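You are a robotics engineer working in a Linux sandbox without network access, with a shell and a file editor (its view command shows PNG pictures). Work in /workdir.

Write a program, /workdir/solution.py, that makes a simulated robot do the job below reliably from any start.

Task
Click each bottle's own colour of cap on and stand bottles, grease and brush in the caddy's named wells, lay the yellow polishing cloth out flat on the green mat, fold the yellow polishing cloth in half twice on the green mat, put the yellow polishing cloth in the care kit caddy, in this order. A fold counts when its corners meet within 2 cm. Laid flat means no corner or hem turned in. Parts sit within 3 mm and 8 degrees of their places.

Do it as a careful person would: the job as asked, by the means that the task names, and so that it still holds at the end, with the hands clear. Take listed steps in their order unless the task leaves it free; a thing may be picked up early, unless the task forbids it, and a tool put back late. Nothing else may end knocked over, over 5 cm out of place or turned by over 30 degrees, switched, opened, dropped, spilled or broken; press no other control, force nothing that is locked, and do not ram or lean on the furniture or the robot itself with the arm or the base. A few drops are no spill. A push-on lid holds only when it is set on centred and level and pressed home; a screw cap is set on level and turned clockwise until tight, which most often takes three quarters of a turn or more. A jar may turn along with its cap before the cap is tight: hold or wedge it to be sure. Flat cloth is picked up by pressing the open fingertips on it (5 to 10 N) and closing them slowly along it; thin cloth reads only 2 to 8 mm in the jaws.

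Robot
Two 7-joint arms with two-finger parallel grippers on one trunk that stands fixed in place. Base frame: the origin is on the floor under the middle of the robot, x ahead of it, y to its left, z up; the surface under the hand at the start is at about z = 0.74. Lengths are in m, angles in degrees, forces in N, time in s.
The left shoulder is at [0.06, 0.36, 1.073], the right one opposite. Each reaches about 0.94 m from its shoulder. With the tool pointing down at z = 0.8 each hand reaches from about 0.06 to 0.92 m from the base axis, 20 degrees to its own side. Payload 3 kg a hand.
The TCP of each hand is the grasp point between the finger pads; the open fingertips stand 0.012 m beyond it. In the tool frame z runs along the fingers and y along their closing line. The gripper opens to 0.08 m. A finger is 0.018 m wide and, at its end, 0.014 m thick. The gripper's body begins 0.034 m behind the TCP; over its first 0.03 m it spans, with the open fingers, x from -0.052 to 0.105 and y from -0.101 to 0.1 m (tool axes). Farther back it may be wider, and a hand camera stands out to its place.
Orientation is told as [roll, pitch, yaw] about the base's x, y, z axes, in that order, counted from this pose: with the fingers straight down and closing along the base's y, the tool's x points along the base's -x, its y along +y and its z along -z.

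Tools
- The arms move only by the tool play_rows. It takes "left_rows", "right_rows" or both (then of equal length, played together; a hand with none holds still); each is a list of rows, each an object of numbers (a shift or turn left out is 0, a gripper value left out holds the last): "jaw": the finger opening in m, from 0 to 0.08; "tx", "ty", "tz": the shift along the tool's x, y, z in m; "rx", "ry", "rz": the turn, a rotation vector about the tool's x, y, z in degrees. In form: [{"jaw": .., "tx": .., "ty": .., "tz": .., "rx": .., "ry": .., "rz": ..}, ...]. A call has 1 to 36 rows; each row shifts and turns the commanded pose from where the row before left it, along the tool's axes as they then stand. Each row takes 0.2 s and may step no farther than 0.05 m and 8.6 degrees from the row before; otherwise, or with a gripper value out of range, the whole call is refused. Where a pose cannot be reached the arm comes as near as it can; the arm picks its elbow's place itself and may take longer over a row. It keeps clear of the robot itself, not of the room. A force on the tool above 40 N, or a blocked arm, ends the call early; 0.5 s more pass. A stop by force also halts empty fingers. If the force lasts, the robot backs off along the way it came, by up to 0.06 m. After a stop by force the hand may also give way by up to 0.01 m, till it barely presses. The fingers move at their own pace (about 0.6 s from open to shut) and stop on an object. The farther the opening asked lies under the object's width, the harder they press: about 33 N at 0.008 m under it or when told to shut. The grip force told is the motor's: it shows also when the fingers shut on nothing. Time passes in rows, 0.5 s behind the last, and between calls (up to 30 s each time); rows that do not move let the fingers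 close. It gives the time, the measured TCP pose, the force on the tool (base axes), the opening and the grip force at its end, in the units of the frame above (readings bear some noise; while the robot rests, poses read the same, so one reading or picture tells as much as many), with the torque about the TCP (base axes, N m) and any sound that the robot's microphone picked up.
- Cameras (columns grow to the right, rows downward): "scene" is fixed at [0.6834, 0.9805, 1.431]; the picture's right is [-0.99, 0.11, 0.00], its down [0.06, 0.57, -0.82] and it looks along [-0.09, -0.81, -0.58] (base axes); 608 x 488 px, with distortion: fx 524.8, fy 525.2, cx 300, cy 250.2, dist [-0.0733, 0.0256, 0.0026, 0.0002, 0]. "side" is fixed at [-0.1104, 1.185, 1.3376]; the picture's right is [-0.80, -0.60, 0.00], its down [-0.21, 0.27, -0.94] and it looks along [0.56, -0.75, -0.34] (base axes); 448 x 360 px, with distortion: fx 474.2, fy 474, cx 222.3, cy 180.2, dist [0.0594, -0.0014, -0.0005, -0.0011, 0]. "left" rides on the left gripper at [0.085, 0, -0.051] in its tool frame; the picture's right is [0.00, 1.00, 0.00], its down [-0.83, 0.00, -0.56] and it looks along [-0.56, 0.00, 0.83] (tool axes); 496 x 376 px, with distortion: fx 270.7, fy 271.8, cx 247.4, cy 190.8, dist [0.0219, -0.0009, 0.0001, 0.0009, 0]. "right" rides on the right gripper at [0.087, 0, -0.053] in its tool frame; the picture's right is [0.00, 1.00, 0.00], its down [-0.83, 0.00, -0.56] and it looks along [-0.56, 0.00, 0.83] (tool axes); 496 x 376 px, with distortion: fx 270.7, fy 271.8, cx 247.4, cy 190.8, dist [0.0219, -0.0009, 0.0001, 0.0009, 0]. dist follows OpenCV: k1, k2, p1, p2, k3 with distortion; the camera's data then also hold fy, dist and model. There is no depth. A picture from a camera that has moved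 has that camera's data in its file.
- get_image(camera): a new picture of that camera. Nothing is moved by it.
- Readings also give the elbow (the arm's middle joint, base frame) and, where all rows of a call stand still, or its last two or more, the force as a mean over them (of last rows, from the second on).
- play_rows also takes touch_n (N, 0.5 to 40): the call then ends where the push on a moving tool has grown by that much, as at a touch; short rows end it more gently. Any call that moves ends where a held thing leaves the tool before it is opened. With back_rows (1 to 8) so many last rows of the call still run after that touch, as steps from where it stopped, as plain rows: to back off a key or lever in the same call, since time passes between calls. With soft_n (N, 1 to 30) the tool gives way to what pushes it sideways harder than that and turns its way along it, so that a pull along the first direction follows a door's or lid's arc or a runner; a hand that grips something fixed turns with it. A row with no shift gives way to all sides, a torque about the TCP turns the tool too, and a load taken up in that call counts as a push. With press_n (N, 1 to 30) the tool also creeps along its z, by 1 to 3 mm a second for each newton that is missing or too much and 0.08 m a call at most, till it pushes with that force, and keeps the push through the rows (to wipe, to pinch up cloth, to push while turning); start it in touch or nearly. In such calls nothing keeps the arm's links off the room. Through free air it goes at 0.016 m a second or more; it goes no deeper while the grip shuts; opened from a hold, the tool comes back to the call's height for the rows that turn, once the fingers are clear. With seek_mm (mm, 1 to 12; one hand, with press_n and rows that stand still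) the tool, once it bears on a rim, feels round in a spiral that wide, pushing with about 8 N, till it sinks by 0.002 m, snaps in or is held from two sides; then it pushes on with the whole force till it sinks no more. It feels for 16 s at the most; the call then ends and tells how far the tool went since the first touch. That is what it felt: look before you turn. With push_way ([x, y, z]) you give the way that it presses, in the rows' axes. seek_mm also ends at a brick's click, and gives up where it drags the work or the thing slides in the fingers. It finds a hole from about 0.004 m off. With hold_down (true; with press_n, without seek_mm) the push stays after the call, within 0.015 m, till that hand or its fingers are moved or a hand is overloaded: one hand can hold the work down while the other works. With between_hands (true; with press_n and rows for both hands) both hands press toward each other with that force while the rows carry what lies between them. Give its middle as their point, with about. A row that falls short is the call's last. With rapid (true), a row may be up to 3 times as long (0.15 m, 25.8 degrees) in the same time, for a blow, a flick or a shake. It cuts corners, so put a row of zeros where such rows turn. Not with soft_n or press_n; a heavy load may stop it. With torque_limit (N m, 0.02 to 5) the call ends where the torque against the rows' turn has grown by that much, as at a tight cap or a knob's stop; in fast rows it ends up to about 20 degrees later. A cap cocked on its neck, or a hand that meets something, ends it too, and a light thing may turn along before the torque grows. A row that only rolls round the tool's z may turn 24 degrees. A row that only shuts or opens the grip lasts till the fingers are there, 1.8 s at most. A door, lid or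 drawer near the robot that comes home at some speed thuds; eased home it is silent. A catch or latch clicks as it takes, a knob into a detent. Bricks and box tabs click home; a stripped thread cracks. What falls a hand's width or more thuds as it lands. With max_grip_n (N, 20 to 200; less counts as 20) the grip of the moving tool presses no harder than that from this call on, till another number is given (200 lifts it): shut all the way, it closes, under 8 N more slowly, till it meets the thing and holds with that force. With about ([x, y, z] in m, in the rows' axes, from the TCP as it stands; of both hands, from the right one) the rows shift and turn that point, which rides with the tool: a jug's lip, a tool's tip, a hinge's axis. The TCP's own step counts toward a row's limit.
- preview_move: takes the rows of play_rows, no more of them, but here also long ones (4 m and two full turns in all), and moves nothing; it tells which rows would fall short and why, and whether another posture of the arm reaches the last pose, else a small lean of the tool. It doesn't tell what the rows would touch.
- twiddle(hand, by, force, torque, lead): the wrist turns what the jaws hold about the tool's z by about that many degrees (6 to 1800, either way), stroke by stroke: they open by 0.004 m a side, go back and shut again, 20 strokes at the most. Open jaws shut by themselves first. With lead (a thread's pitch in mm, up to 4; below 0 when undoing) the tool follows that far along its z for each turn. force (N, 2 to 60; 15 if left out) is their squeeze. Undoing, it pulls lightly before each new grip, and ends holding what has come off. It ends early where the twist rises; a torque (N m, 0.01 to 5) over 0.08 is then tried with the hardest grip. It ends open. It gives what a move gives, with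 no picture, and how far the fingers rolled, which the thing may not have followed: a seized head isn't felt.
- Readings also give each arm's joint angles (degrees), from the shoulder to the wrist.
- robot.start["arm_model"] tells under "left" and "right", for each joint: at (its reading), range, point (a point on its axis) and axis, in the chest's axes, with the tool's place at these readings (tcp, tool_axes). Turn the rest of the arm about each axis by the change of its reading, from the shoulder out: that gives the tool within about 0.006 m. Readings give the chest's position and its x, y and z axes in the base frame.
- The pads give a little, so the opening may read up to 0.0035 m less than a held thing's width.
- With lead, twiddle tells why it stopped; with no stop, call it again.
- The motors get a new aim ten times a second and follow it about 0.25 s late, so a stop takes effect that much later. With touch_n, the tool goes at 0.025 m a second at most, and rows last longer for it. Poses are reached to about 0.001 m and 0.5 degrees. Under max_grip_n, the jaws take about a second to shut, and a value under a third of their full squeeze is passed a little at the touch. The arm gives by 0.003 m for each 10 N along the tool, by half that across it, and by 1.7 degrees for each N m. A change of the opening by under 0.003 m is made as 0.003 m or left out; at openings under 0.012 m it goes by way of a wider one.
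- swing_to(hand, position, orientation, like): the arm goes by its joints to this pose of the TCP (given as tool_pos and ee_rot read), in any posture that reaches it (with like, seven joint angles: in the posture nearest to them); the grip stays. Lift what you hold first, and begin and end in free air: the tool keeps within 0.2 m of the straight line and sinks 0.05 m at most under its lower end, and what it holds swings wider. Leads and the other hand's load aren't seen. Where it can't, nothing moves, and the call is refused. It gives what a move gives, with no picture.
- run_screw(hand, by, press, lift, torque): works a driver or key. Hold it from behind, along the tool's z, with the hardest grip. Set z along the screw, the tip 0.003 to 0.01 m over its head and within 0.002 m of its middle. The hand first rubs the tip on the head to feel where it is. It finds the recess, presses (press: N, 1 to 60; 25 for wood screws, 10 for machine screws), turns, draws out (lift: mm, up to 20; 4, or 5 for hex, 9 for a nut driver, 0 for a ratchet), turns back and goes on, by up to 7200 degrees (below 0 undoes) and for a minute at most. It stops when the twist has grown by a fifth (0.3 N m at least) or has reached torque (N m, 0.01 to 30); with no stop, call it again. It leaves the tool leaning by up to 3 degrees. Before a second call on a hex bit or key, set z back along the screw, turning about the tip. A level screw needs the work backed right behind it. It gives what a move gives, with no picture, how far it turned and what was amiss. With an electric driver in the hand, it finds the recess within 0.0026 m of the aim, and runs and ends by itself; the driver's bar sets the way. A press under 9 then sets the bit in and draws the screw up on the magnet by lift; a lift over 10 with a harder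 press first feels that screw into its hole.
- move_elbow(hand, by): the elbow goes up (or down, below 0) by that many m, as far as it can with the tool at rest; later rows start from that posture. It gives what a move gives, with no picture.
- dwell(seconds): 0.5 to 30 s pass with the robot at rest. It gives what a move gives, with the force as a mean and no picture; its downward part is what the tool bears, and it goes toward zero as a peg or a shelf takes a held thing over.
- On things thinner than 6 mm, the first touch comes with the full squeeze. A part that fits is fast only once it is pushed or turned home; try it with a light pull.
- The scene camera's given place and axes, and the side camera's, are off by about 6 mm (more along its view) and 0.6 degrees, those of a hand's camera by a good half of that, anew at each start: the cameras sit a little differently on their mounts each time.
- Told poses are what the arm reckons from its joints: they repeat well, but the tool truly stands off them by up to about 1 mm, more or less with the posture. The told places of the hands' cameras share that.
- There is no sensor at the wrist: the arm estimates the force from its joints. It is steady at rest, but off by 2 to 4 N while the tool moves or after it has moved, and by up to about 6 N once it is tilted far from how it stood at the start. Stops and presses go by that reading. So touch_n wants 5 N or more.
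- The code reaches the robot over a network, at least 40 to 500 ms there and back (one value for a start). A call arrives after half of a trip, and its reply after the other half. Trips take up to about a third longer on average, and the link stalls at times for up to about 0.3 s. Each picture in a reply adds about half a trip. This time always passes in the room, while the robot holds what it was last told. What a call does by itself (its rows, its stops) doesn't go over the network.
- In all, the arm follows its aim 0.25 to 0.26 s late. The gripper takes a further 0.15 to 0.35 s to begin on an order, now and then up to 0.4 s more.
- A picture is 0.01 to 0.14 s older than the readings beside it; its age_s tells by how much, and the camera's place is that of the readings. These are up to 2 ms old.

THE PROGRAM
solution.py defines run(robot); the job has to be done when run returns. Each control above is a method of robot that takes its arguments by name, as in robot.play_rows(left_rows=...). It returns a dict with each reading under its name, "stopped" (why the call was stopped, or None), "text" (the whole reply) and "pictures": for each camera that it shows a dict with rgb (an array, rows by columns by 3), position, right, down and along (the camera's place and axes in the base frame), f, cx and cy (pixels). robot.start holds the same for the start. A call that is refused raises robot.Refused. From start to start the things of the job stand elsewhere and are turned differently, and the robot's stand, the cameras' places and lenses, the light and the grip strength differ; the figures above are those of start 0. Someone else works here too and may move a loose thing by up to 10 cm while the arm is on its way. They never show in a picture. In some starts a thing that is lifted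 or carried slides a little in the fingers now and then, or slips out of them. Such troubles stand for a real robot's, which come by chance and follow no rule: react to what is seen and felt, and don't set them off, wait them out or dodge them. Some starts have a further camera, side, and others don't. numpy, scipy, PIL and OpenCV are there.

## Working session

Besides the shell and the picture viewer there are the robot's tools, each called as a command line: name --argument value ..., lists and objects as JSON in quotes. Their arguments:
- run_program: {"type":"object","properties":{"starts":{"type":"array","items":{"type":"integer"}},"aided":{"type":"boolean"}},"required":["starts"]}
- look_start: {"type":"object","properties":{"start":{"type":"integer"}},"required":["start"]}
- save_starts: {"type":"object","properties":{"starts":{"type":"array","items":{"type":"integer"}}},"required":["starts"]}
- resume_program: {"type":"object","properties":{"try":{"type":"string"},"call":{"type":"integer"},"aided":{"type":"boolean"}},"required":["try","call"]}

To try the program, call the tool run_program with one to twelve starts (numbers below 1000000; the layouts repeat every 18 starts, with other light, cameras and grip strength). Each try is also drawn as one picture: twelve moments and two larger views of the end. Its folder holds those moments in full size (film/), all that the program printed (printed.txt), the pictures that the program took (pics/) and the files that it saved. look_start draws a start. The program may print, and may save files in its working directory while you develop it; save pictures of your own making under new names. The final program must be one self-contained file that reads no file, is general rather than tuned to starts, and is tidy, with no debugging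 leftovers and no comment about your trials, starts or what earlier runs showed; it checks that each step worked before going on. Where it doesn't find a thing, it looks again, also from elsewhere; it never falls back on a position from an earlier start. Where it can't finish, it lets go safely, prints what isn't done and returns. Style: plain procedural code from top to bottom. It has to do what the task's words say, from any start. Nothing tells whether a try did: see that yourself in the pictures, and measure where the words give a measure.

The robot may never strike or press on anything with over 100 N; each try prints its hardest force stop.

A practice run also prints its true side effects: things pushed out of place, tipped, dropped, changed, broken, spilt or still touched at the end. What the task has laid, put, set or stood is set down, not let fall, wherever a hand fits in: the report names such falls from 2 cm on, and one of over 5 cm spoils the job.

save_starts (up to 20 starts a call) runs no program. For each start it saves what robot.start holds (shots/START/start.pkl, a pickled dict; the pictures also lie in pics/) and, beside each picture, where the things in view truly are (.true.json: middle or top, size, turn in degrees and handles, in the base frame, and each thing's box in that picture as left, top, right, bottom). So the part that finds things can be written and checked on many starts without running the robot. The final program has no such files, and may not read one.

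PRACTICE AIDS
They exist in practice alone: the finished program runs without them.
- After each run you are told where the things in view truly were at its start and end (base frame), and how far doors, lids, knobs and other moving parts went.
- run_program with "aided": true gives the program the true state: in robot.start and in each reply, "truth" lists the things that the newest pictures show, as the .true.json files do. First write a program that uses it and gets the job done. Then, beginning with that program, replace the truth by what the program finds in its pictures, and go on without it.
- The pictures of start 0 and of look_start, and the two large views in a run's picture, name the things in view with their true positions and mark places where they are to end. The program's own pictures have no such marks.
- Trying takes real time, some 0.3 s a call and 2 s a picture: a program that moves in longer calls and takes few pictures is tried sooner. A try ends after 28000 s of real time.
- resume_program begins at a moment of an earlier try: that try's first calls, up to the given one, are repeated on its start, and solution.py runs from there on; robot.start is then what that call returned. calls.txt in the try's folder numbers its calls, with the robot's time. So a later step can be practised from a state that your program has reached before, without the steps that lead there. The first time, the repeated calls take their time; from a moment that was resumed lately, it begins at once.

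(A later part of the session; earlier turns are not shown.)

```bash
cd /workdir && cat src/p4_cloth.py
```

```text
# ---------------------------------------------------------------- pinching the cloth

def strong_hand():
    """The hand that reaches more of the mat."""
    return min(HANDS, key=lambda hand: distance(world['mat'], shoulder(hand)))


def see_cloth(span=0.4):
    """Looks at the whole cloth with a free hand's camera, from farther and from elsewhere if need be."""
    hands = [hand for hand in HANDS if hand not in world['pinched']]
    for count, place in enumerate([None] * 3 + [place for lookout in CLOTH_LOOKOUTS for place in (lookout, None)]):
        try:
            view = look_at(bench_point(*place) if place else at_height(world['cloth'], TABLE), span + 0.04 * (count % 3), hands)
        except Trouble as trouble:
            print(f'Could not look for the cloth from one place: {trouble}.')
            continue
        note_heaps(view)
        for hand in world['pinched']:
            view = hiding(view, box_corners(aims[hand], hand_boxes(0.0)))
        cloth = find_cloth(view)
        if cloth and cloth['area'] > 0.006:
            world['cloth'], world['eye'] = cloth['middle'], view['at']
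            if cloth['whole'] or world['pinched']:
                return cloth
    raise Trouble('the cloth is not to be seen')


def brushing(places, height):
    """How deep the ends of a hand's body would dip into the T-shirt at some places, with the TCP at a height over the bench."""
    heights = cv2.dilate(world['heaps']['orange'], disc(2))
    cells = np.clip(np.round(grid_cells(world['heap_grid'], places)).astype(int), 0, np.array(heights.shape[::-1]) - 1)
    return np.maximum(heights[cells[..., 1], cells[..., 0]] - height - 0.03, 0)


def misses_at(spot):
    return sum(distance(spot['at'], place) < 0.03 for place in world['missed'])


def pinch_for(spot):
    """How a spot is pinched: with the fingers wider apart and farther on the cloth after each miss there."""
    how, misses = PINCHES[spot['kind']], misses_at(spot)
    return {**how, 'jaw': min(how['jaw'] + 0.01 * misses, 0.08), 'inset': how['inset'] + 0.005 * misses,
            'least': how['least'] if misses < 2 else EMPTY}


def pinch_options(hand, spot, closing, slack):
    """The costs and poses of a hand that pinches a spot on the cloth's edge, closing along a way or within some slack of it."""
    if distance(spot['at'], shoulder(hand)) > 0.9 or misses_at(spot) > (1 if spot['kind'] == 'corner' else 2):
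        return []
    points, inward, how, options = clutter('yellow', 'orange'), angle_of(spot['inward']), pinch_for(spot), []
    for turn in range(-slack, slack + 1, 15):
        askew = wrap(closing + turn - inward, 180)
        way, bias = heading(inward + askew), np.clip(askew, -45, 45) * (spot['kind'] == 'corner')
        point = spot['at'] + how['inset'] * heading(inward - 0.5 * bias) + how['depth'] * way
        cost = abs(turn) / 20 + max(abs(askew) - 50, 0) / 10 + 40 * brushing(point + np.outer([-0.1, 0.1], way), TIP).max()
        if all(on_firm_ground(place) for place in point + np.outer([-0.5, 0, 0.5], how['jaw'] * way)):
            tilts = [tilt for tilt in range(-30, 31, 6) if abs(tilt) >= how['tilt']]
            options += [(cost + more, pose) for more, pose in poses_at(
                hand, at_height(point, floor_at(point) + TIP), closing + turn + np.array([-90, 90]), how['jaw'], points, tilts, lean=how['roll'] * way)]
    return options


def on_firm_ground(place):
    """Whether a fingertip at a place has the bench or the tray's floor under it, and can't catch the caddy's walls."""
    local = caddy_coords(place)
    return on_bench(place, 0.006) and ((np.abs(local) > CADDY_SIZE / 2 + 0.016).any() or (np.abs(local - TRAY) < TRAY_HALF - 0.016).all())


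def pair_options(left, right, slack):
    """The costs and poses of both hands pinching a spot each, their pads in one line and their cameras best outside."""
    line, options = unit(right['at'] - left['at']), []
    for hand, spot, inward in zip(HANDS, (left, right), (line, -line)):
        own = [(cost + 1.5 * (heading(pose[3]) @ inward < 0), pose) for cost, pose in pinch_options(hand, spot, angle_of(line) + 90, slack)]
        options.append(sorted(own, key=lambda option: option[0])[:12 if slack else None])
    pairs = [(a[0] + b[0] + crowding(poses), poses) for a, b in itertools.product(*options) for poses in [{'left': a[1], 'right': b[1]}]]
    return sorted((pair for pair in pairs if np.isfinite(pair[0])), key=lambda pair: pair[0])[:30]


def crowding(poses):
    gap = arms_gap(poses)
    return 200 * max(0.033 - gap, 0) if gap > CROWD else np.inf


def closing_rows(pose, spot):
    """Rows that shut the fingers. In a sweep the inner one stays put and pins all layers."""
    how = pinch_for(spot)
    if not how['sweep']:
        return [{'jaw': 0.0}, {}]
    side = np.sign(tool_axes(pose)[:2, 1] @ spot['inward'])
    openings = np.append(np.linspace(how['jaw'], 0.013, int((how['jaw'] - 0.013) / 0.006) + 1), 0.0)
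    return [{'jaw': float(after), 'ty': float(side * min(before - after, 0.008) / 2)} for before, after in zip(openings, openings[1:])] + [{}] * 4


def pinch(poses, spots):
    """Brings one or both hands over their spots, looks again where those lie, presses on them and shuts the fingers."""
    starts, hows = {}, {hand: pinch_for(spot) for hand, spot in spots.items()}
    for hand in sorted(poses, key=lambda hand: hand == strong_hand()):
        pose, spot = poses[hand], spots[hand]
        above = shifted(pose, dz=0.1)
        aside = shifted(above, *0.07 * unit((pose - aims[OTHER[hand]])[:2]))
        travel(hand, aside if world['pinched'] and can_reach(hand, aside) else above, jaw=hows[hand]['jaw'])
        world['pinched'].add(hand)
        move(hand, above)
        shift = spot_again(look(hand), spot, world['eye']) - spot['at']
        pose = shifted(pose, *(shift if spot['kind'] == 'corner' else shift @ spot['inward'] * spot['inward']))
        starts[hand] = shifted(pose, *-0.012 * tool_axes(pose)[:, 2])
    move_hands({hand: [shifted(pose, dz=0.03)] for hand, pose in starts.items()}, step=0.015)
    move_hands({hand: [pose] for hand, pose in starts.items()}, step=0.005, touch_n=12)
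    rows = {hand: [{}] * 7 + closing_rows(poses[hand], spots[hand]) for hand in poses}
    rows = {hand + '_rows': own + [{}] * (max(map(len, rows.values())) - len(own)) for hand, own in rows.items()}
    stopped = call('play_rows', **rows, press_n=max(how['press'] for how in hows.values()), max_grip_n=20)['stopped']
    aims.update({hand: measured_pose(hand) for hand in poses})
    if not stopped and all(width(hand) >= hows[hand]['least'] for hand in poses):
        if max(map(width, poses)) > JAMMED:
            set_jaws(poses, 0.0, max_grip_n=200)
        move_hands({hand: [shifted(aims[hand], dz=0.03)] for hand in poses}, step=0.015, rest=1)
    missed = [spots[hand]['at'] for hand in poses if stopped or width(hand) < hows[hand]['least']]
    world['missed'] += missed
    if missed:
        raise Trouble(stopped or 'the fingers did not get hold of the cloth')


def check_pinches(hands=HANDS, least=EMPTY):
    if any(width(hand) < least for hand in hands):
        raise Trouble('the fingers do not hold the cloth')


def skimming(pose, z, jaw=0.0):
    """The same pose at the height where its lowest fingertip is at z."""
    return shifted(pose, dz=z - box_corners(pose, hand_boxes(jaw)[len(HAND_BOXES):])[:, 2].min())


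def farthest(hand, forward):
    """The pose that a hand comes to if it goes as much of a level way forward as it can."""
    poses = [lifted(hand, shifted(aims[hand], *share * np.array(forward)), 0.0) for share in (1.0, 0.8, 0.6, 0.4, 0.2)]
    return next((pose for pose in poses if can_reach(hand, pose) and room_gap(pose) > 0.002), aims[hand])


def release(*hands, forward=(0.0, 0.0)):
    """Opens the fingers and draws the hands back, after going some way forward: the rear finger then smooths the pinched edge out."""
    make_way(hands[0], [lifted(hands[0], aims[hands[0]], TRAVEL_Z)])
    swept = {hand: farthest(hand, forward) for hand in hands}
    move_hands({hand: [farthest(hand, 0.008 * unit(np.array(forward)))] for hand in hands}, jaw=0.018, rest=2)
    clear = {hand: shifted(pose, *-0.05 * tool_axes(pose)[:, 2]) for hand, pose in swept.items()}
    move_hands({hand: [swept[hand], clear[hand], lifted(hand, clear[hand], TRAVEL_Z)] for hand in hands}, step=0.012)
    world['pinched'] -= set(hands)


def put_cloth_down(turning):
    """After a mishap: lays what still hangs from the hands on the bench and lets go of it."""
    holders = [hand for hand in world['pinched'] if EMPTY <= width(hand) < 0.012]
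    if any(aims[hand][2] > MAT_TOP + 0.07 or not on_bench(aims[hand], 0.012) for hand in holders):
        keeper = 'right' if 'right' in holders else 'left'
        if OTHER[keeper] in world['pinched']:
            release(OTHER[keeper])
        drag_by_one(keeper, turning)
    elif holders:
        move_hands({hand: [make_pose(at_height(aims[hand], min(aims[hand][2], floor_at(aims[hand][:2]) + 0.025)), aims[hand][3], aims[hand][4:])]
                    for hand in holders}, step=0.015)
    if world['pinched']:
        release(*world['pinched'])


# ---------------------------------------------------------------- laying the cloth

def note_laid(middle, leading=(), by=None):
    """Keeps where the cloth now lies, where the hands let go of it, and by what they held it."""
    world.update({'cloth': middle, 'leading': list(leading), 'laid by': by, 'missed': []})


def kite_plan(hand, turning):
    """The poses in which a hand drags the cloth up over the bench's edge, in the right hand's reach and as far as it can."""
    points, options = clutter('yellow', 'orange'), []
    for short in (0.0, 0.06, 0.12):
        places = KITE_PATH - np.outer(KITE_PATH[:, 0] > 0, [short, 0.0])
        lanes = [max(u for u in np.arange(-0.4, -0.159, 0.005) if distance(bench_point(u, -along), shoulder('right')) < reach)
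                 for (along, _), reach in zip(places, (0.77, 0.81, 0.83, 0.83, 0.79))]
        for yaw in yaw_choices(hand, bench_point(-0.2, 0.0), world['mat_yaw'], 15):
            path = [reaching(hand, bench_point(u, -along, MAT_TOP + up), yaw) for u, (along, up) in zip(lanes, places)]
            cost = abs(wrap(yaw - world['mat_yaw'] - 15, 180)) / 20 + abs(yaw - bearing(hand, path[-1])) / 100 if turning else abs(yaw - aims[hand][3])
            options.append((cost + strain(hand, list(np.linspace(path[-2], path[-1], 8)) + path, points), path))
        if cheapest(options):
            return cheapest(options)[1]
    raise Trouble('the hand has no way to lay the cloth')


def drag_by_one(hand, turning=True):
    """Hangs the cloth from one hand in front of the bench and drags it up over the edge. It trails out as a kite."""
    path = [reaching(hand, at_height(aims[hand], MAT_TOP + KITE_PATH[0, 1] + 0.04), aims[hand][3]), *kite_plan(hand, turning)]
    make_way(hand, path)
    move(hand, *path[:2], step=0.03, rest=1)
    check_pinches([hand])
    move(hand, *path[2:4], step=0.025)
    move(hand, *path[4:], step=0.018)
    note_laid((path[-1][:2] + path[-2][:2]) / 2, [path[-1][:2]], 'corner')
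    raise_elbow(hand, 20)
    check_pinches([hand])


def station(sweep, along, up, roll=0.0):
    """The poses of both hands at one place of a sweep, their fingers pointing back by some roll.

    A sweep has a base point and a way to go, the line from the left hand to the right one and their span,
    and for each hand a grip: its yaw off that line, and how far its fingers lean toward the other hand.
    """
    way, line = heading(sweep['way']), heading(sweep['line'])
    return {hand: reaching(hand, at_height(sweep['base'] + along * way + side * sweep['span'] / 2 * line, MAT_TOP + up),
                           sweep['line'] + sweep[hand][0], -side * sweep[hand][1] * line - roll * way) for hand, side in zip(HANDS, (-1, 1))}


def sweep_of(poses):
    """The sweep on which two hands stand."""
    line = wrap(angle_of(poses['right'] - poses['left']) + 90) - 90
    return {'base': (poses['left'] + poses['right'])[:2] / 2, 'way': 0.0, 'line': line, 'span': distance(poses['left'], poses['right']),
            **{hand: np.array([poses[hand][3] - line, -side * poses[hand][4:] @ heading(line)]) for hand, side in zip(HANDS, (-1, 1))}}


def strain(hand, poses, points):
    """What it costs a hand to pass through some poses of a sweep."""
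    free = all(can_reach(hand, pose) and room_gap(pose, 0.03, points) > 0.002 and wrist_clears(hand, pose, points) for pose in poses)
    return max(np.linalg.norm(pose[4:]) for pose in poses) / 20 if free else np.inf


def edge_sketches(span, skew, run):
    """Sweeps that drag the cloth up over the bench's front edge, the right hand leading by some skew; each with a cost."""
    end, line = bench_point(0.012 - MAT_SIZE[0] / 2, -run)[:2], wrap(world['mat_yaw'] + skew - 90) - 90
    for slant in (0, 8, 16):
        way = world['mat_yaw'] - 90 + slant
        yield slant / 8, {'base': end - span / 2 * heading(line) - run * heading(way), 'way': way, 'line': line, 'span': span}


def open_sketches(span, places, ground):
    """For each line and way, the cost and the sweep whose base suits the arms best, with a stretch of its way lying on the mat."""
    bases = make_grid(bench_point(-0.08, 0.0), world['mat_yaw'], 0.15, 0.15, 0.006).reshape(-1, 2)
    natural = angle_of(sum(heading(bearing(hand, bench_point(-0.1, 0.0))) for hand in HANDS)) - 90
    for line, side in itertools.product(natural + wrap(world['mat_yaw'] + np.arange(0, 360, 10) - natural), (90, -90)):
        way, across = heading(line + side), heading(line)
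        patch = bases[:, None] + [along * way + aside * (span / 2 + 0.01) * across for along in ground for aside in (-1, 1)]
        costs = 300 * np.maximum(np.abs(bench_coords(patch)) + 0.006 - MAT_SIZE / 2, 0).max(axis=(1, 2))
        for hand, aside in zip(HANDS, (-1, 1)):
            spots = bases[:, None] + np.outer(places[:, 0], way) + aside * span / 2 * across
            far = np.linalg.norm(spots - shoulder(hand)[:2], axis=2).max(axis=1)
            costs += far + 25 * np.maximum(far - 0.79, 0) + 1000 * np.maximum(far - 0.885, 0)
            costs += 40 * np.maximum(*(brushing(spots + end * way, places[:, 1]).max(axis=1) for end in (-0.1, 0.1)))
        if abs(line - natural) < 80:
            yield costs.min(), {'base': bases[costs.argmin()], 'way': line + side, 'line': line, 'span': span}


def plan_sweep(sketches, places):
    """The best of some sketched sweeps, with the grips in which the arms pass its places (along, up); None if they can't."""
    points, now, plans = clutter('yellow', 'orange'), sweep_of(aims) if world['pinched'] else None, []
    for cost, sketch in sorted(sketches, key=lambda sketch: sketch[0])[:14]:
        grips = []
        for hand in HANDS:
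            options = []
            for grip in itertools.product(range(-360, 541, 180), (0, 6, 12, 18, 24)):
                poses = [station({**sketch, 'left': grip, 'right': grip}, *place)[hand] for place in places] \
< truncated lines 260-265 >
...grips):
            crowded = max(crowding({'left': a, 'right': b}) for a, b in zip(left[2], right[2])) / (3 if now else 1)
            turn = abs(sketch['line'] - now['line']) / 60 if now else 0
            plans.append((cost + left[0] + right[0] + crowded + turn, {**sketch, 'left': left[1], 'right': right[1]}))
    return cheapest(plans) and cheapest(plans)[1]


def follow(stations, **options):
    move_hands({hand: [poses[hand] for poses in stations] for hand in HANDS}, **options)
    check_pinches()


def lay_by_two(shape, skew=0.0):
    """Hangs the cloth from both hands and drags it out on the mat, over the bench's edge if the arms can do that. Gives the way."""
    now, (path, open_path) = sweep_of(aims), TWO_HAND_PATHS[shape]
    sweep = plan_sweep(edge_sketches(now['span'], skew, path[-1, 0]), path)
    if sweep is None:
        path, half = open_path, SIDE / (4 if shape == 'halved' else 2)
        sweep = plan_sweep(open_sketches(now['span'], path[[0, -1]], (-half, half)), path[[0, -2, -1]])
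    if sweep is None:
        raise Trouble('the arms have no way to lay the cloth')
    goal = {**sweep, 'base': sweep['base'] + path[0, 0] * heading(sweep['way']), 'way': 0.0}
    follow([station({key: now[key] + min(share * (2 if key in HANDS else 1), 1) * (goal[key] - now[key]) for key in now}, 0.0, up * path[0, 1])
            for share, up in ((0.1, 0.4), (0.25, 0.7), (0.45, 0.95), (0.6, 1.0), (0.8, 1.0))] + [station(sweep, *path[0])], step=0.022, rest=3)
    follow([station(sweep, *place) for place in path[1:]], step=0.015)
    note_laid(sweep['base'], [aims[hand][:2] for hand in HANDS if shape != 'halved'])
    release(*HANDS, forward=0.025 * heading(sweep['way']))
    return sweep['way']


# ---------------------------------------------------------------- spreading the cloth

def lies_open(cloth):
    """Whether the cloth is a full square with straight hems, all of it on the mat. Its corners may still be curled."""
    if cloth['area'] < 0.99 * SIDE ** 2 or (np.abs(bench_coords(cloth['outline'])) > MAT_SIZE / 2 + 0.012).any():
        return False
    corners = np.array([corner['at'] for corner in square_corners(cloth)])
    return np.linalg.norm(corners - np.roll(corners, 1, axis=0), axis=1).min() > SIDE - 0.004


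def curled_corners(cloth):
    return [corner for corner in square_corners(cloth) if corner['short'] > CURLED]


def smooth_corner(corner):
    """Strokes a curled corner outward with shut fingers that skim the cloth. Tells whether a hand can do that."""
    points, inward, options = clutter('yellow', 'orange'), corner['inward'], []
    for hand, turn in itertools.product(HANDS, range(-90, 90, 15)):
        for yaw in yaw_choices(hand, corner['at'], angle_of(inward) + turn):
            start, end = (skimming(reaching(hand, at_height(corner['at'] + depth * inward, SKIM + 0.02), yaw), SKIM) for depth in (0.06, 0.002))
            path = [lifted(hand, start, SKIM + 0.06), shifted(start, dz=0.01), start, end, lifted(hand, end, SKIM + 0.04)]
            cost = abs(turn) / 60 + abs(yaw - bearing(hand, end)) / 120 + 40 * brushing(end[:2] + np.outer([-0.1, 0.1], heading(yaw + 90)), TIP).max()
            options.append((cost + strain(hand, path, points), hand, path))
    if not cheapest(options):
        return False
    _, hand, path = cheapest(options)
    travel(hand, path[0], jaw=0.0)
    move(hand, *path[1:], step=0.01)
    move(hand, lifted(hand, path[-1], TRAVEL_Z))
    return True


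def just_held(corner):
    return any(distance(corner['at'], place) < 0.06 for place in world['leading'])


def whole_hems(cloth):
    """The pairs of tips that look like the two ends of a hem, each with its flaws; those that were just held count as flawed."""
    hems = [(hem_flaws(cloth, *ends), ends) for ends in itertools.permutations([corner for corner in cloth['corners'] if corner['quality'] > 0.25], 2)]
    hems = [hem for hem in hems if hem[0] < 5]
    if cloth['area'] > 0.9 * SIDE ** 2:
        tips = box_tips(cloth)
        hems += [(6 + ((distance(a['at'], b['at']) - SIDE) / 0.012) ** 2, (a, b)) for a, b in zip(tips, tips[1:] + tips[:1])]
    return [(flaws + 2 * sum(map(just_held, ends)), ends) for flaws, ends in hems]


def lay_by_hem(cloth):
    """Lays the cloth out by the two corners of a hem. Tells whether it shows one that the hands can take."""
    best = cheapest((flaws + cost / 3, poses, {'left': left, 'right': right}) for flaws, ends in whole_hems(cloth)
                    for left, right in (ends, ends[::-1]) for cost, poses in pair_options(left, right, 30))
    if best:
        pinch(*best[1:])
        lay_by_two('whole')
    return bool(best)


def lay_by_corner(cloth):
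    """Takes the tip that is likeliest to be a corner, or else any part of the cloth, and drags it out. The right hand keeps its hold."""
    inside = [{'kind': 'body', 'at': tip, 'inward': unit(cloth['middle'] - tip), 'quality': 0.0}
              for angle in range(0, 360, 45) for tip in [tip_of(cloth['outline'], cloth['middle'], heading(angle), 1.0)]]
    for spots in (cloth['corners'], inside):
        best = cheapest((cost / 6 - 3 * spot['quality'] - 10 * distance(spot['at'], cloth['middle']) + 2 * just_held(spot) + (hand == 'left'),
                         hand, pose, spot) for spot in spots for hand in HANDS
                        for cost, pose in pinch_options(hand, spot, angle_of(spot['inward']), 75))
        if best:
            _, hand, pose, spot = best
            pinch({hand: pose}, {hand: spot})
            drag_by_one(hand)
            if hand == 'left':
                release(hand)
            return
    raise Trouble('no hand can get at the cloth')


def take_head(cloth):
    """The right hand takes the head of the kite that the left one has laid. Tells whether it can."""
    way = heading(world['mat_yaw'] - 90)
    head = {'kind': 'corner', 'at': tip_of(cloth['outline'], world['leading'][0], way, 0.06), 'inward': -way}
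    best = head['at'] is not None and cheapest(pinch_options('right', head, world['mat_yaw'] + 105, 30))
    if best:
        pinch({'right': best[1]}, {'right': head})
    return bool(best)


def lay_by_side(cloth):
    """While the right hand holds the kite's head, takes one of its side tips and lays it out by both: that frees a whole hem."""
    held, options = aims['right'][:2], []
    tail = np.linalg.norm(cloth['outline'] - held, axis=1).max()
    for side in (90, -90):
        outward = heading(angle_of(cloth['middle'] - held) + side)
        tip = tip_of(cloth['outline'], held, outward, min(0.31, max(tail - 0.03, 0.25)))
        if tip is not None and distance(tip, held) > 0.17:
            quality = max((corner['quality'] for corner in cloth['corners'] if distance(corner['at'], tip) < 0.015), default=0.0)
            merit = 30 * (tip - held) @ outward + 2 * quality - 25 * abs(distance(tip, held) - SIDE + 0.01)
            corner = {'kind': 'corner', 'at': tip, 'inward': -outward}
            options += [(cost + crowding({'left': pose, 'right': aims['right']}) - merit, pose, corner)
                        for cost, pose in pinch_options('left', corner, angle_of(tip - held) + 90, 45)]
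    if cheapest(options):
        _, pose, corner = cheapest(options)
        pinch({'left': pose}, {'left': corner})
        lay_by_two('roughly', 10.0)
    else:
        release('right')


def spread(cloth):
    """Takes one step toward a flat cloth. A hem that didn't open the cloth out isn't tried again."""
    world['strokes'], world['spines'] = 0, []
    if world['pinched']:
        lay_by_side(cloth)
        world['laid by'] = 'side'
    elif (world['laid by'] != 'hem' or cloth['area'] > 0.75 * SIDE ** 2) and lay_by_hem(cloth):
        world['laid by'] = 'hem'
    elif world['laid by'] != 'corner' or not take_head(cloth):
        lay_by_corner(cloth)
    return True


# ---------------------------------------------------------------- folding and stowing the cloth

def is_folded(cloth, folds):
    """Whether the outline is the full rectangle that so many good folds leave."""
    (least, most), size = FOLDED[folds], np.array(rectangle(cloth['outline'])[2:])
    return (least < size).all() and (size < most).all() and cloth['area'] > 0.84 * size.prod()


def side_middle(cloth, kind, a, b, aside=0.0):
    """The spot on the outline halfway from one corner to the next, anticlockwise, or some way beyond."""
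    inward = heading(angle_of(b - a) + 90)
    return {'kind': kind, 'at': tip_of(cloth['outline'], (a + b) / 2 + aside * unit(b - a), -inward, 0.04, 2.0), 'inward': inward}


def fold_middle(cloth, kind, spine):
    """The middle of the fold that faces some way."""
    tips = [tip['at'] for tip in box_tips(cloth)]
    return min((side_middle(cloth, kind, tips[k - 1], tips[k]) for k in range(4)), key=lambda spot: spot['inward'] @ heading(spine))


def fold_once(cloth):
    """Lifts the cloth by its middle line, so that both halves hang together, and lays it down. Tells whether the hands can do that."""
    corners = [corner['at'] for corner in square_corners(cloth)]
    pairs = [{'left': side_middle(cloth, 'hem', corners[k - 1], corners[k], OVERLAP),
              'right': side_middle(cloth, 'hem', corners[k - 3], corners[k - 2], -OVERLAP)} for k in range(4)]
    best = cheapest((cost, poses, spots) for spots in pairs for cost, poses in pair_options(spots['left'], spots['right'], 0))
    if best:
        pinch(*best[1:])
        world['spines'] = [lay_by_two('halved')]
    return bool(best)


def fold_twice(cloth):
    """Lifts the once folded cloth by its centre, so that all four corners hang together, and drags it up over the bench's edge.

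    It comes to lie with its second fold on the caddy's side. Tells whether the hand can do that.
    """
    hand, spot, points, options = strong_hand(), fold_middle(cloth, 'centre', world['spines'][0]), clutter('yellow', 'orange'), []
    lean, way = heading(world['mat_yaw']), heading(world['mat_yaw'] - 90)
    for (cost, pose), u in itertools.product(pinch_options(hand, spot, angle_of(spot['inward']) + 90, 0), (-0.09, -0.11)):
        for yaw in yaw_choices(hand, bench_point(u, 0.0), pose[3] + angle_of(-lean) - angle_of(spot['inward']), 360):
            path = [reaching(hand, bench_point(u, -along, MAT_TOP + up), yaw, tilt * lean) for along, up, tilt in CENTRE_PATH]
            options.append((cost + abs(pose[4:] @ spot['inward'] - 18) / 4 + abs(yaw - pose[3]) / 200 + strain(hand, path, points), pose, path))
    if not cheapest(options):
        return False
    _, pose, path = cheapest(options)
    make_way(hand, [pose, *path])
    pinch({hand: pose}, {hand: spot})
    move(hand, reaching(hand, at_height(aims[hand], path[0][2]), aims[hand][3], -CENTRE_PATH[0][2] * spot['inward']), step=0.012)
    move(hand, path[0], step=0.025, rest=5)
    move(hand, *path[1:], step=0.012)
    check_pinches([hand])
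    release(hand, forward=0.025 * way)
    note_laid(path[-1][:2] - 0.07 * way)
    world['spines'] = [angle_of(way + lean), angle_of(way - lean)]
    return True


def stow_cloth(cloth):
    """Takes the folded cloth by its last fold and draws it, low so that its layers stay together, over the rim into the caddy's tray.

    Tells whether the hand can do that.
    """
    search('caddy')
    tray, way = caddy_points(world['caddy'], TRAY), world['mat_yaw'] + 180 + wrap(world['caddy'][2] - world['mat_yaw'], 90)
    hand, spot, points, options = strong_hand(), fold_middle(cloth, 'spine', world['spines'][1]), clutter('yellow'), []
    for cost, pose in pinch_options(hand, spot, angle_of(spot['inward']), 0):
        yaw = pose[3] + wrap(way - angle_of(-spot['inward']))
        path = [reaching(hand, at_height(tray + along * heading(way), CADDY_FLOOR + up), yaw) for along, up in STOW_PATH]
        options.append((cost + strain(hand, path, points[points[:, 2] > CADDY_TOP]), pose, path))
    if floor_at(cloth['middle']) == CADDY_FLOOR or not cheapest(options):
        return False
    _, pose, path = cheapest(options)
    make_way(hand, [pose, *path])
    pinch({hand: pose}, {hand: spot})
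    move(hand, *path, step=0.01, turn=4)
    check_pinches([hand], PINCHES['spine']['least'])
    move(hand, path[-1], jaw=0.03, rest=3)
    release(hand)
    note_laid(tray)
    world['spines'], world['strokes'] = [spine + path[0][3] - pose[3] for spine in world['spines']], 0
    return True


def even_layers(cloth):
    """Strokes the stowed cloth's top layer lightly toward the corners that stick out under it. Tells whether a hand can do that."""
    world['strokes'] += 1
    gap, middle = corner_gap(cloth), rectangle(cloth['outline'])[0]
    start, yaws = at_height(middle, CADDY_FLOOR + TIP + 0.015), world['caddy'][2] + np.arange(0, 360, 90)
    best = cheapest((cost, hand, pose) for hand in HANDS for cost, pose in poses_at(hand, start, yaws, 0.04, clutter('yellow'), range(-18, 19, 6)))
    if not best or world['strokes'] > 4:
        return False
    _, hand, pose = best
    travel(hand, shifted(pose, dz=0.02), jaw=0.04)
    move(hand, pose, step=0.01)
    move(hand, shifted(pose, dz=-0.015), step=0.002, touch_n=5)
    end = shifted(aims[hand], *min(np.linalg.norm(gap) - 0.002, 0.02) * unit(gap))
    move(hand, end, shifted(end, dz=0.01), step=0.005)
    move(hand, lifted(hand, end, TRAVEL_Z))
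    return True


def in_tray(cloth):
    return (np.abs(caddy_coords(cloth['outline']) - TRAY) < 0.095).all()


def smooth(cloth):
    """Smooths the curled corners of a cloth that lies open. Tells whether the hands can do that."""
    world['strokes'] += 1
    return world['strokes'] <= 2 and all(smooth_corner(corner) for corner in curled_corners(cloth))


def next_step(cloth):
    """What the cloth calls for as it lies; None if it is folded and stowed."""
    folds = len(world['spines'])
    if not folds:
        return spread if world['pinched'] or not lies_open(cloth) else smooth if curled_corners(cloth) else fold_once
    gap = np.linalg.norm(corner_gap(cloth)) if folds == 2 else 0.0
    if folds == 2 and in_tray(cloth):
        return None if is_folded(cloth, 2) and gap < min(0.7 + 0.1 * world['strokes'], 1) * CORNER_GAP else even_layers
    if is_folded(cloth, folds) and gap < CORNER_GAP:
        return fold_twice if folds == 1 else stow_cloth
    print('The fold is not good enough; the cloth is spread out again.')
    return spread


def cloth_step():
    """Looks at the cloth and does what it calls for; where that can't be done, spreads it anew. Tells whether the job is done."""
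    cloth = see_cloth(0.25 if len(world['spines']) == 2 else 0.4)
    step = next_step(cloth)
    if step and not step(cloth):
        spread(cloth)
    return step is None


def find_mat_closely():
    """Corrects the mat's place from a hand camera's view of all of it."""
    mat = find_mat([look_at(bench_point(-0.03, 0.0), 0.42)])
    if mat and distance(mat[0], world['mat']) < 0.04:
        world['mat'], world['mat_yaw'] = mat
```

```bash
cd /workdir && cat src/p3_parts.py src/p5_run.py
```

```text
# ---------------------------------------------------------------- looking about

def viewpoint(hand, target, span, yaws=range(-90, 91, 30), tilts=(-20, -10, 0, 10, 20, 30)):
    """The cost and the pose of a hand whose camera looks at a point from a span away; None if there is none."""
    options = []
    for turn, tilt in itertools.product(yaws, tilts):
        axes = tool_axes(tilted(target, bearing(hand, target) + turn, tilt))
        pose = tilted(target - axes @ (span * SIGHT_LINE + CAMERA_AT), bearing(hand, target) + turn, tilt)
        if can_reach(hand, pose) and distance(pose, shoulder(hand)) > 0.25 and room_gap(pose) > 0.03 and unhindered(hand, pose, 0.07):
            options.append(((tilt - tilts[0]) / 20 + abs(turn) / 60 + 2 * distance(pose, shoulder(hand)), pose))
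    return cheapest(options)


def look_at(target, span, hands=HANDS, **choices):
    """Takes a picture of a point with the hand that does it most easily."""
    options = [(option, hand) for hand in hands for option in [viewpoint(hand, target, span, **choices)] if option]
    if not options:
        raise Trouble('no camera can be brought over that place')
    (_, pose), hand = min(options, key=lambda option: option[0][0])
    travel(hand, pose, CARRY_Z if hand in world['held'] else TRAVEL_Z, jaw=None if hand in world['held'] else 0.08)
    return look(hand)


def note_heaps(view):
    """Keeps a height map of the crumpled fabric on the bench."""
    free, *colours = from_above(view, world['heap_grid'], TABLE + 0.02, 'free', *world['heaps'])
    seen = (free > 0.5) & (np.linalg.norm(world['heap_grid'] - view['at'][:2], axis=2) < 1.2 * (view['at'][2] - TABLE))
    for heights, colour in zip(world['heaps'].values(), colours):
        mask = cv2.morphologyEx((colour > 0.5).astype(np.uint8), cv2.MORPH_CLOSE, disc(2))
        mask = cv2.morphologyEx(mask, cv2.MORPH_OPEN, disc(1))
        heights[seen] = np.minimum(0.012 * cv2.distanceTransform(mask, cv2.DIST_L2, 3), 0.065)[seen]


def note_things(view, wanted=None):
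    """Takes in where a view shows the caddy and the loose parts. Gives the names of those seen."""
    seen = set()
    if view['camera'] in world['held']:
        view = hiding(view, skin(*held_part(view['camera'])), 8)
    found = find_caddy(view, view_middle(view), min(view['at'][2] - TABLE, 0.33))
    if found:
        world['caddy'] = found[0]
        world['parts'].update({name: well_place(name) for name in world['stowed']})
        seen.add('caddy')
    for name in PARTS:
        gone = name in world['stowed'] or name in [held[0] for held in world['held'].values()]
        if not gone and not world['capped'].get(name.removesuffix(' cap') if name.endswith(' cap') else None):
            fit = find_part(view, name)
            if fit and (fit[0] > 0.7 or name == wanted or name not in world['parts']):
                world['parts'][name] = fit[1:]
                seen.add(name)
        if name in world['parts'] and (name in seen or name in world['stowed']):
            view = hiding(view, skin(name, *world['parts'][name]))
    return seen


def search(*names):
    """Looks over the bench, from more and more places, till the named things have all been seen."""
    missing = set(names)
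    hands = [hand for hand in HANDS if hand in world['held']] or HANDS
    for count, (u, v, span) in enumerate(LOOKOUTS):
        try:
            view = look_at(bench_point(u, v), span, hands)
        except Trouble as trouble:
            print(f'Could not look at the bench from one place: {trouble}.')
            continue
        note_heaps(view)
        missing -= note_things(view)
        if not missing and (count or len(names) == 1):
            return
    raise Trouble('could not find the ' + ' or the '.join(sorted(missing)))


def calibrate(hand):
    """Learns how a hand's camera sits on its mount by looking at the caddy's labels from several sides."""
    sightings = []
    for turn, span in ((0, 0.27), (-70, 0.2), (-150, 0.24), (70, 0.2)):
        target = at_height(caddy_points(world['caddy'], (0.0, -0.035)), CADDY_TOP)
        turns = [(turn + slack) * (1 if hand == 'left' else -1) for slack in (0, 20, -20)]
        if viewpoint(hand, target, span, turns, (0, 10)):
            view = look_at(target, span, [hand], yaws=turns, tilts=(0, 10))
            found = find_caddy(view, target)
            if found:
                world['caddy'] = found[0]
                sightings.append((view, found[1]))
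    mount, error = fit_mount(sightings, world['caddy']) if len(sightings) > 2 else (None, np.inf)
    if error > 0.7:
        raise Trouble('the views of the caddy do not agree')
    mounts[hand] = mount


def clutter(*but):
    """Points on everything that stands on the bench, but for the named parts and heaps."""
    local = make_grid(np.zeros(2), 0, *CADDY_SIZE / 2, 0.009).reshape(-1, 2)
    local = local[np.abs(local - TRAY).max(axis=1) > TRAY_HALF]
    points = [np.column_stack([caddy_points(world['caddy'], local), np.full(len(local), CADDY_TOP)])]
    points += [skin(name, *place) for name, place in world['parts'].items() if name not in but]
    points += [np.dstack([world['heap_grid'], TABLE + heights])[heights > 0]
               for colour, heights in world['heaps'].items() if colour not in but]
    return np.concatenate(points)


# ---------------------------------------------------------------- handling the parts

def well_place(name):
    return at_height(caddy_points(world['caddy'], WELLS[name]), CADDY_FLOOR), world['caddy'][2] + 90


def seat_place(bottle):
    return world['parts'][bottle][0] + [0, 0, PARTS[bottle]['seat']], 0.0


def grip_height(name):
    """How far above its foot a part is gripped: a capped bottle by its cap, an open one under its shoulder."""
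    if 'seat' in PARTS[name] and not world['capped'].get(name):
        return part_height(name) - 0.028
    return 0.0345 if name in ('brush', 'grease') else part_height(name) - 0.003


def grip_width(name):
    return 2 * (CAP_RADIUS if world['capped'].get(name) else PARTS[name]['sections'][0][1][0][1])


def pose_for(hand, name, place, slack, tilts=(0,), but=()):
    """The cost and the pose of a hand that holds a part at a place, with some slack in its jaws; or None."""
    foot, yaw = place
    yaws = (yaw, yaw + 180) if name == 'brush' else world['mat_yaw'] + np.arange(0, 360, 10)
    heights = [world['held'][hand][1]] if hand in world['held'] else grip_height(name) + np.array([0.0, 0.0045])
    points, own = clutter(name, *but), skin(name, foot, yaw)
    return cheapest((cost + rank, pose) for rank, height in enumerate(heights)
                    for cost, pose in poses_at(hand, foot + [0, 0, height], yaws, grip_width(name) + slack, points, tilts, own))


def held_part(hand):
    """The name, foot and yaw of the part in a hand."""
    name, height = world['held'][hand][:2]
    return name, measured(hand)[0] - [0, 0, height], aims[hand][3]


def hover(hand, pose):
    travel(hand, make_pose(at_height(pose, CARRY_Z if hand in world['held'] else TRAVEL_Z - 0.02), pose[3], pose[4:]),
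           CARRY_Z if hand in world['held'] else TRAVEL_Z, jaw=None if hand in world['held'] else 0.06)


def aim_at(hand, wanted, plan):
    """Hovers over a planned pose and looks again, till the plan stands. Gives the pose and the last view."""
    for _ in range(4):
        option = plan()
        if option is None:
            raise Trouble(f'the {hand} hand has no way to the {wanted}')
        hover(hand, option[1])
        view = look(hand)
        note_heaps(hiding(view, skin(*held_part(hand)), 8) if hand in world['held'] else view)
        check_hold(hand)
        if wanted not in note_things(view, wanted):
            search(wanted)
            continue
        option = plan()
        if option and distance(option[1], aims[hand]) < 0.02 and abs(option[1][3] - aims[hand][3]) < 25:
            return option[1], view
    raise Trouble(f'the {wanted} is not where it was seen')


def check_hold(hand):
    if hand in world['held'] and abs(width(hand) - world['held'][hand][2]) > 0.004:
        raise Trouble(f"the {world['held'][hand][0]} has slipped")


def come_over(hand, pose, clear):
    move(hand, make_pose(at_height(pose, aims[hand][2]), pose[3], pose[4:]), shifted(pose, dz=clear), step=0.025)


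def lower(hand, pose, clear, beyond, force=5):
    """Goes down to some way above a pose, then on past it till something is touched. Gives how far above it that was."""
    come_over(hand, pose, clear)
    move(hand, shifted(pose, dz=-beyond), step=0.004, touch_n=force)
    return measured(hand)[0][2] - pose[2]


def pick(hand, name, tilts=(0,)):
    pose, _ = aim_at(hand, name, lambda: pose_for(hand, name, world['parts'][name], 0.016, tilts))
    foot = world['parts'][name][0]
    set_jaws([hand], grip_width(name) + 0.016)
    if lower(hand, pose, part_height(name) - grip_height(name) + TIP + 0.006, 0.0, 7) > 0.003:
        raise Trouble(f'the fingers met something over the {name}')
    set_jaws([hand], 0.0, max_grip_n=40)
    if abs(width(hand) - grip_width(name)) > 0.004:
        raise Trouble(f'the {name} is not in the fingers')
    world['held'][hand] = name, measured(hand)[0][2] - foot[2], width(hand), pose[4:] @ heading(pose[3])
    del world['parts'][name]
    move(hand, shifted(pose, dz=0.03), step=0.015)
    check_hold(hand)


def let_go(hand):
    """Opens the fingers a little and draws the hand straight up."""
    name, foot, yaw = held_part(hand)
    set_jaws([hand], min(width(hand) + 0.012, 0.08))
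    del world['held'][hand]
    if name in loose_parts():
        world['parts'][name] = foot, yaw
    move(hand, shifted(aims[hand], dz=0.03), lifted(hand, shifted(aims[hand], dz=0.03), TRAVEL_Z), step=0.025)


def free_spot(hand, name, tilt, for_hands):
    """A pose in which to set a part down with room round it, where the given hands can take it again."""
    spots = make_grid(bench_point(-0.18, -0.09), world['mat_yaw'], 0.2, 0.18, 0.02).reshape(-1, 2)
    points = clutter(name)
    room = np.array([np.linalg.norm(points[:, :2] - spot, axis=1).min() for spot in spots])
    far = np.array([max(distance(spot, shoulder(other)) for other in for_hands) for spot in spots])
    for spot in spots[np.argsort(3 * np.maximum(far - 0.76, 0) + 0.05 * far - np.minimum(room, 0.09))]:
        level = all(floor_at(spot + 0.025 * heading(angle)) == floor_at(spot) != CADDY_FLOOR for angle in range(0, 360, 45))
        option = level and pose_for(hand, name, (at_height(spot, floor_at(spot)), bearing(hand, spot)), 0.016, (tilt,))
        if option:
            return option[1]
    raise Trouble(f'there is no room for the {name}')


def set_down(hand, for_hands):
    name, _, _, tilt = world['held'][hand]
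    pose = free_spot(hand, name, tilt, for_hands)
    hover(hand, pose)
    check_hold(hand)
    lower(hand, pose, 0.035, 0.008)
    let_go(hand)


def hand_for(name, place, but=()):
    """The hand that can take a part to a place. Moves it, or a bottle in its way, if neither can as things stand."""
    for _ in range(4):
        takes = {hand: pose_for(hand, name, world['parts'][name], 0.016) for hand in HANDS}
        puts = {hand: pose_for(hand, name, place(), 0.012, but=but) for hand in HANDS}
        costs = {hand: takes[hand][0] + puts[hand][0] for hand in HANDS if takes[hand] and puts[hand]}
        if costs:
            return min(costs, key=costs.get)
        foot = world['parts'][name][0]
        near = [bottle for bottle in BOTTLES if bottle != name and bottle not in world['stowed']
                and distance(world['parts'][bottle][0], foot) < 0.1]
        if but and any(takes.values()):
            shift(but[0], [hand for hand in HANDS if takes[hand]][:1])
        elif near and not any(takes.values()):
            shift(min(near, key=lambda bottle: distance(world['parts'][bottle][0], foot)), ['left'])
        else:
            shift(name, [hand for hand in HANDS if puts[hand]][:1] or HANDS)
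    raise Trouble(f'no hand can take the {name} to its place')


def shift(name, for_hands):
    """Moves a part to a free spot within easy reach of the given hands."""
    tilts = (0, 10, -10, 20, -20, -30)
    takes = {hand: pose_for(hand, name, world['parts'][name], 0.016, tilts) for hand in HANDS}
    costs = {hand: takes[hand][0] + 2 * (hand not in for_hands) for hand in HANDS if takes[hand]}
    if not costs:
        raise Trouble(f'no hand can get at the {name}')
    hand = min(costs, key=costs.get)
    pick(hand, name, tilts)
    set_down(hand, for_hands)


def click_cap(bottle):
    cap = bottle + ' cap'
    hand = hand_for(cap, lambda: seat_place(bottle), [bottle])
    pick(hand, cap)
    pose, _ = aim_at(hand, bottle, lambda: pose_for(hand, cap, seat_place(bottle), 0.012, but=[bottle]))
    world['snaps'] = 0
    if lower(hand, pose, 0.025, 0.004) > 0.006 and not world['snaps']:
        raise Trouble(f'the {cap} stopped on the nozzle')
    if not world['snaps']:
        move(hand, shifted(pose, dz=-0.01), step=0.002, touch_n=20)
    if not world['snaps']:
        raise Trouble(f'the {cap} did not click')
    world['capped'][bottle] = True
    let_go(hand)


def into_well(hand, name):
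    """Lowers the held part into its well, feeling for it if the part meets the rim. Tells whether it is in."""
    depth = CADDY_TOP - CADDY_FLOOR
    pose, _ = aim_at(hand, 'caddy', lambda: pose_for(hand, name, well_place(name), 0.012))
    come_over(hand, pose, depth + (0.05 if name in ('brush', 'grease') else 0.02))
    note_things(look(hand))
    check_hold(hand)
    foot, yaw = well_place(name)
    pose = make_pose(at_height(foot, pose[2]), pose[3] + (name == 'brush') * wrap(yaw - pose[3], 180))
    come_over(hand, pose, depth + 0.008)
    if move(hand, shifted(pose, dz=depth - 0.005), step=0.0015, touch_n=5):
        call('play_rows', **{hand + '_rows': [{}] * 3}, press_n=7, seek_mm=4)
        aims[hand] = measured_pose(hand)
    move(hand, make_pose(at_height(aims[hand], pose[2] - 0.004), pose[3]), step=0.004, touch_n=6)
    return measured(hand)[0][2] < pose[2] + 0.006


def stand_in_well(name):
    hand = hand_for(name, lambda: well_place(name))
    pick(hand, name)
    if not into_well(hand, name):
        raise Trouble(f'the {name} does not go into its well')
    let_go(hand)
    world['stowed'].add(name)
    view = look(hand)
    note_things(view)
    score, foot, _ = fit_part(view, name, *well_place(name))
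    if score < 0.45 or distance(foot, well_place(name)[0]) > 0.004:
        world['stowed'].remove(name)
        raise Trouble(f'the {name} does not stand in its well')


def back_off():
    """Parts the hands a little and raises them, the left one first, in case the arms hinder each other."""
    for hand in HANDS:
        try:
            move(hand, lifted(hand, shifted(aims[hand], *0.03 * unit((shoulder(hand) - shoulder(OTHER[hand]))[:2])), aims[hand][2] + 0.04), step=0.015)
        except Trouble as trouble:
            print(f'The {hand} arm could not back off: {trouble}.')


def recover(turning):
    """After a mishap: sets down what is held, and brings the empty hands up."""
    aims.update({hand: measured_pose(hand) for hand in HANDS})
    put_cloth_down(turning)
    for hand in HANDS:
        if hand in world['held']:
            set_jaws([hand], 0.0)
        if hand in world['held'] and width(hand) > 0.008:
            world['held'][hand] = (*world['held'][hand][:2], width(hand), world['held'][hand][3])
            set_down(hand, [hand])
        world['held'].pop(hand, None)
        if aims[hand][2] < TRAVEL_Z - 0.03:
            set_jaws([hand], min(width(hand) + 0.015, 0.08))
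            move(hand, lifted(hand, aims[hand], TRAVEL_Z), step=0.02)


# ---------------------------------------------------------------- the job

def find_bench():
    views = [prepared(picture, camera) for camera, picture in robot.start['pictures'].items()]
    for hand in (None, *HANDS):
        if hand:
            inward = 0.12 * heading(bearing(hand, aims[hand]))
            move(hand, shifted(aims[hand], *-inward, 0.05))
            views = [look(camera) for camera in robot.start['pictures']]
        mat = find_mat(views)
        if mat:
            world['mat'], world['mat_yaw'] = mat
            world['wall'] = find_wall(views)
            if world['wall']:
                world['heap_grid'] = make_grid(bench_point(-0.1, -0.15), world['mat_yaw'], 0.5, 0.36, 0.01)
                world['heaps'] = {colour: np.zeros(world['heap_grid'].shape[:2]) for colour in ('orange', 'yellow')}
                return
    raise Trouble('the mat and the bench are not to be seen')


def loose_parts():
    return [name for name in PARTS if name not in world['stowed'] and not (name.endswith(' cap') and world['capped'].get(name[:-4]))]


def make_safe():
    """Recovers from a mishap, also from one that happens meanwhile."""
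    for attempt in range(4):
        try:
            return recover(turning=not attempt)
        except Trouble as trouble:
            print(f'While making things safe: {trouble}.')
            back_off()
    if world['pinched']:
        set_jaws(world['pinched'], 0.03)
        world['pinched'].clear()


def persist(step, *arguments):
    """Does a step; after a mishap it makes things safe, looks again and tries anew."""
    for attempt in range(TRIES):
        try:
            if attempt and loose_parts():
                search('caddy', *loose_parts())
            return step(*arguments)
        except Trouble as trouble:
            print(f'A step went wrong: {trouble}.')
            make_safe()
    raise Trouble('the same step went wrong too often')


def pack_cloth():
    persist(find_mat_closely)
    world['cloth'] = bench_point(*CLOTH_LOOKOUTS[0])[:2]
    if not any(persist(cloth_step) for _ in range(CLOTH_STEPS)):
        raise Trouble('the cloth would not lie as it should')


def undone():
    return ([f'cap the {bottle} bottle' for bottle in BOTTLES if not world['capped'].get(bottle)]
            + [f'stand the {name} in its well' for name in WELLS if name not in world['stowed']]
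            + ['lay the cloth flat and fold it', 'fold the cloth again', 'put the cloth in the caddy'][len(world['spines']):])


def run(the_robot):
    global robot
    robot = the_robot
    readings.update(robot.start)
    aims.update({hand: measured_pose(hand) for hand in HANDS})
    mounts.clear()
    world.clear()
    world.update({'shoulders': {hand: np.array(robot.start['arm_model'][hand]['point'][0]) for hand in HANDS}, 'parts': {}, 'held': {},
                  'capped': {}, 'stowed': set(), 'pinched': set(), 'leading': [], 'laid by': None, 'strokes': 0, 'missed': [], 'spines': [], 'snaps': 0})
    try:
        find_bench()
        persist(search, 'caddy', *PARTS)
        for hand in HANDS:
            persist(calibrate, hand)
        for bottle in BOTTLES:
            persist(click_cap, bottle)
        for name in WELLS:
            persist(stand_in_well, name)
        pack_cloth()
    except Trouble as trouble:
        make_safe()
        print(f'Gave up, as {trouble}. Not done: ' + '; '.join(undone()) + '.')
```

```bash
cd /workdir && python3 t49.py 072 40 41 44 52 42 49 2>&1 | cut -c1-1500
```

```text
40: !the oil cap is not in the fingers. 27 K (r2.8) 44 S (l1.6 r2.6) 57 K (l2.4) 79 T (r2.8) 76 S (l1.8 r2.8) 89 (l2.8 r3.0) 87 (l0.0 r0.0) !miss 86 (l2.4 r2.4) 98O m m m 98 (l2.2 r2.2) 91 (l2.4 r2.4) 98O m m m (l2.4 r3.0) 89 (l2.4 r2.4) !END time
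41: [t207 26] K (r2.8) 49 S (l2.5 r2.8) 64 (l1.9 r1.9) 98O F1 (l2.5 r2.5) [290x149 g19,28] F2 (l2.5) !miss [287x156 g17,35] X (l2.5 r2.2) 45 K (r1.9) 38 S (l2.5 r1.9) 40 K (l2.5) 79 (l2.5 r2.5) 88 (l2.2 r2.5) [100O] m m [100O] F1 (l2.5 r2.5) [283x144 g5,5] F2 (l3.7) [153x148 g25e23] X K (r2.5) 39 S (l2.8 r2.5) 57 (l1.9 r2.5) !END time
42: [t230 28] K (r2.5) 78 S (l2.5 r2.4) 86 (l2.1 r0.0) !miss 82 (l2.5 r2.4) 98O m m (l1.6 r1.8) 99 (l2.4 r1.8) 98O m m [100O] m m [100O] (l2.3 r1.9) [100O] m m [100O] m [100O] F1 (l2.5 r2.4) [282x144 g3,10] F2 (l4.3) [146x145 g12e6] ST (l5.6) [145x144 g17e15] EV [147x145 g13e6] **DONE t891
44: [t282 23] K (r2.6) 78 S (l2.6 r2.6) 96 (l1.9 r2.2) 98O F1 (l2.6 r2.2) [284x145 g17,17] F2 (l3.4) [157x153 g35e34] X K (r2.2) 40 S (l2.6 r2.2) 59 (l2.2 r1.9) 98O F1 (l2.6 r2.4) [291x148 g16,24] X K (l2.6) 55 T (r3.0) 52 S (l1.9 r3.0) 54 K (r1.8) 35 S (l2.9 r1.8) !END time
49: [t213 28] K (r2.5) 33 S (l2.1 r2.5) 59 K (r2.5) 63 S (l2.5 r2.5) 65 K (r2.1) 43 S (l2.5 r2.1) 96O m 97O m 97O (l1.9 r1.7) 97O m 97O F1 (l2.5 r2.5) [284x144 g4,40] F2 (r3.6) [148x144 g26e4] ST (r6.7) [145x142 g22e13] EV [146x144 g22e6] **DONE t645 [146x143 g22e7] [145x144 g23e6]
52: [t268 26] K (r7.0) 52 S (l3.2 r7.0) 60 (l0.0 r3.0) !slip 57 (l2.6 r4.8) 60 K (l1.9) 89 (l0.0 r5.4) !miss 88 (l2.9 r3.0) 98O m 98O m 98O (l0.0 r1.9) !miss 96 (l2.9 r1.9) 98O m m 98O m 98O (l1.9 r2.1) 99 (l2.9 r1.9) 99O m m !END time
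```

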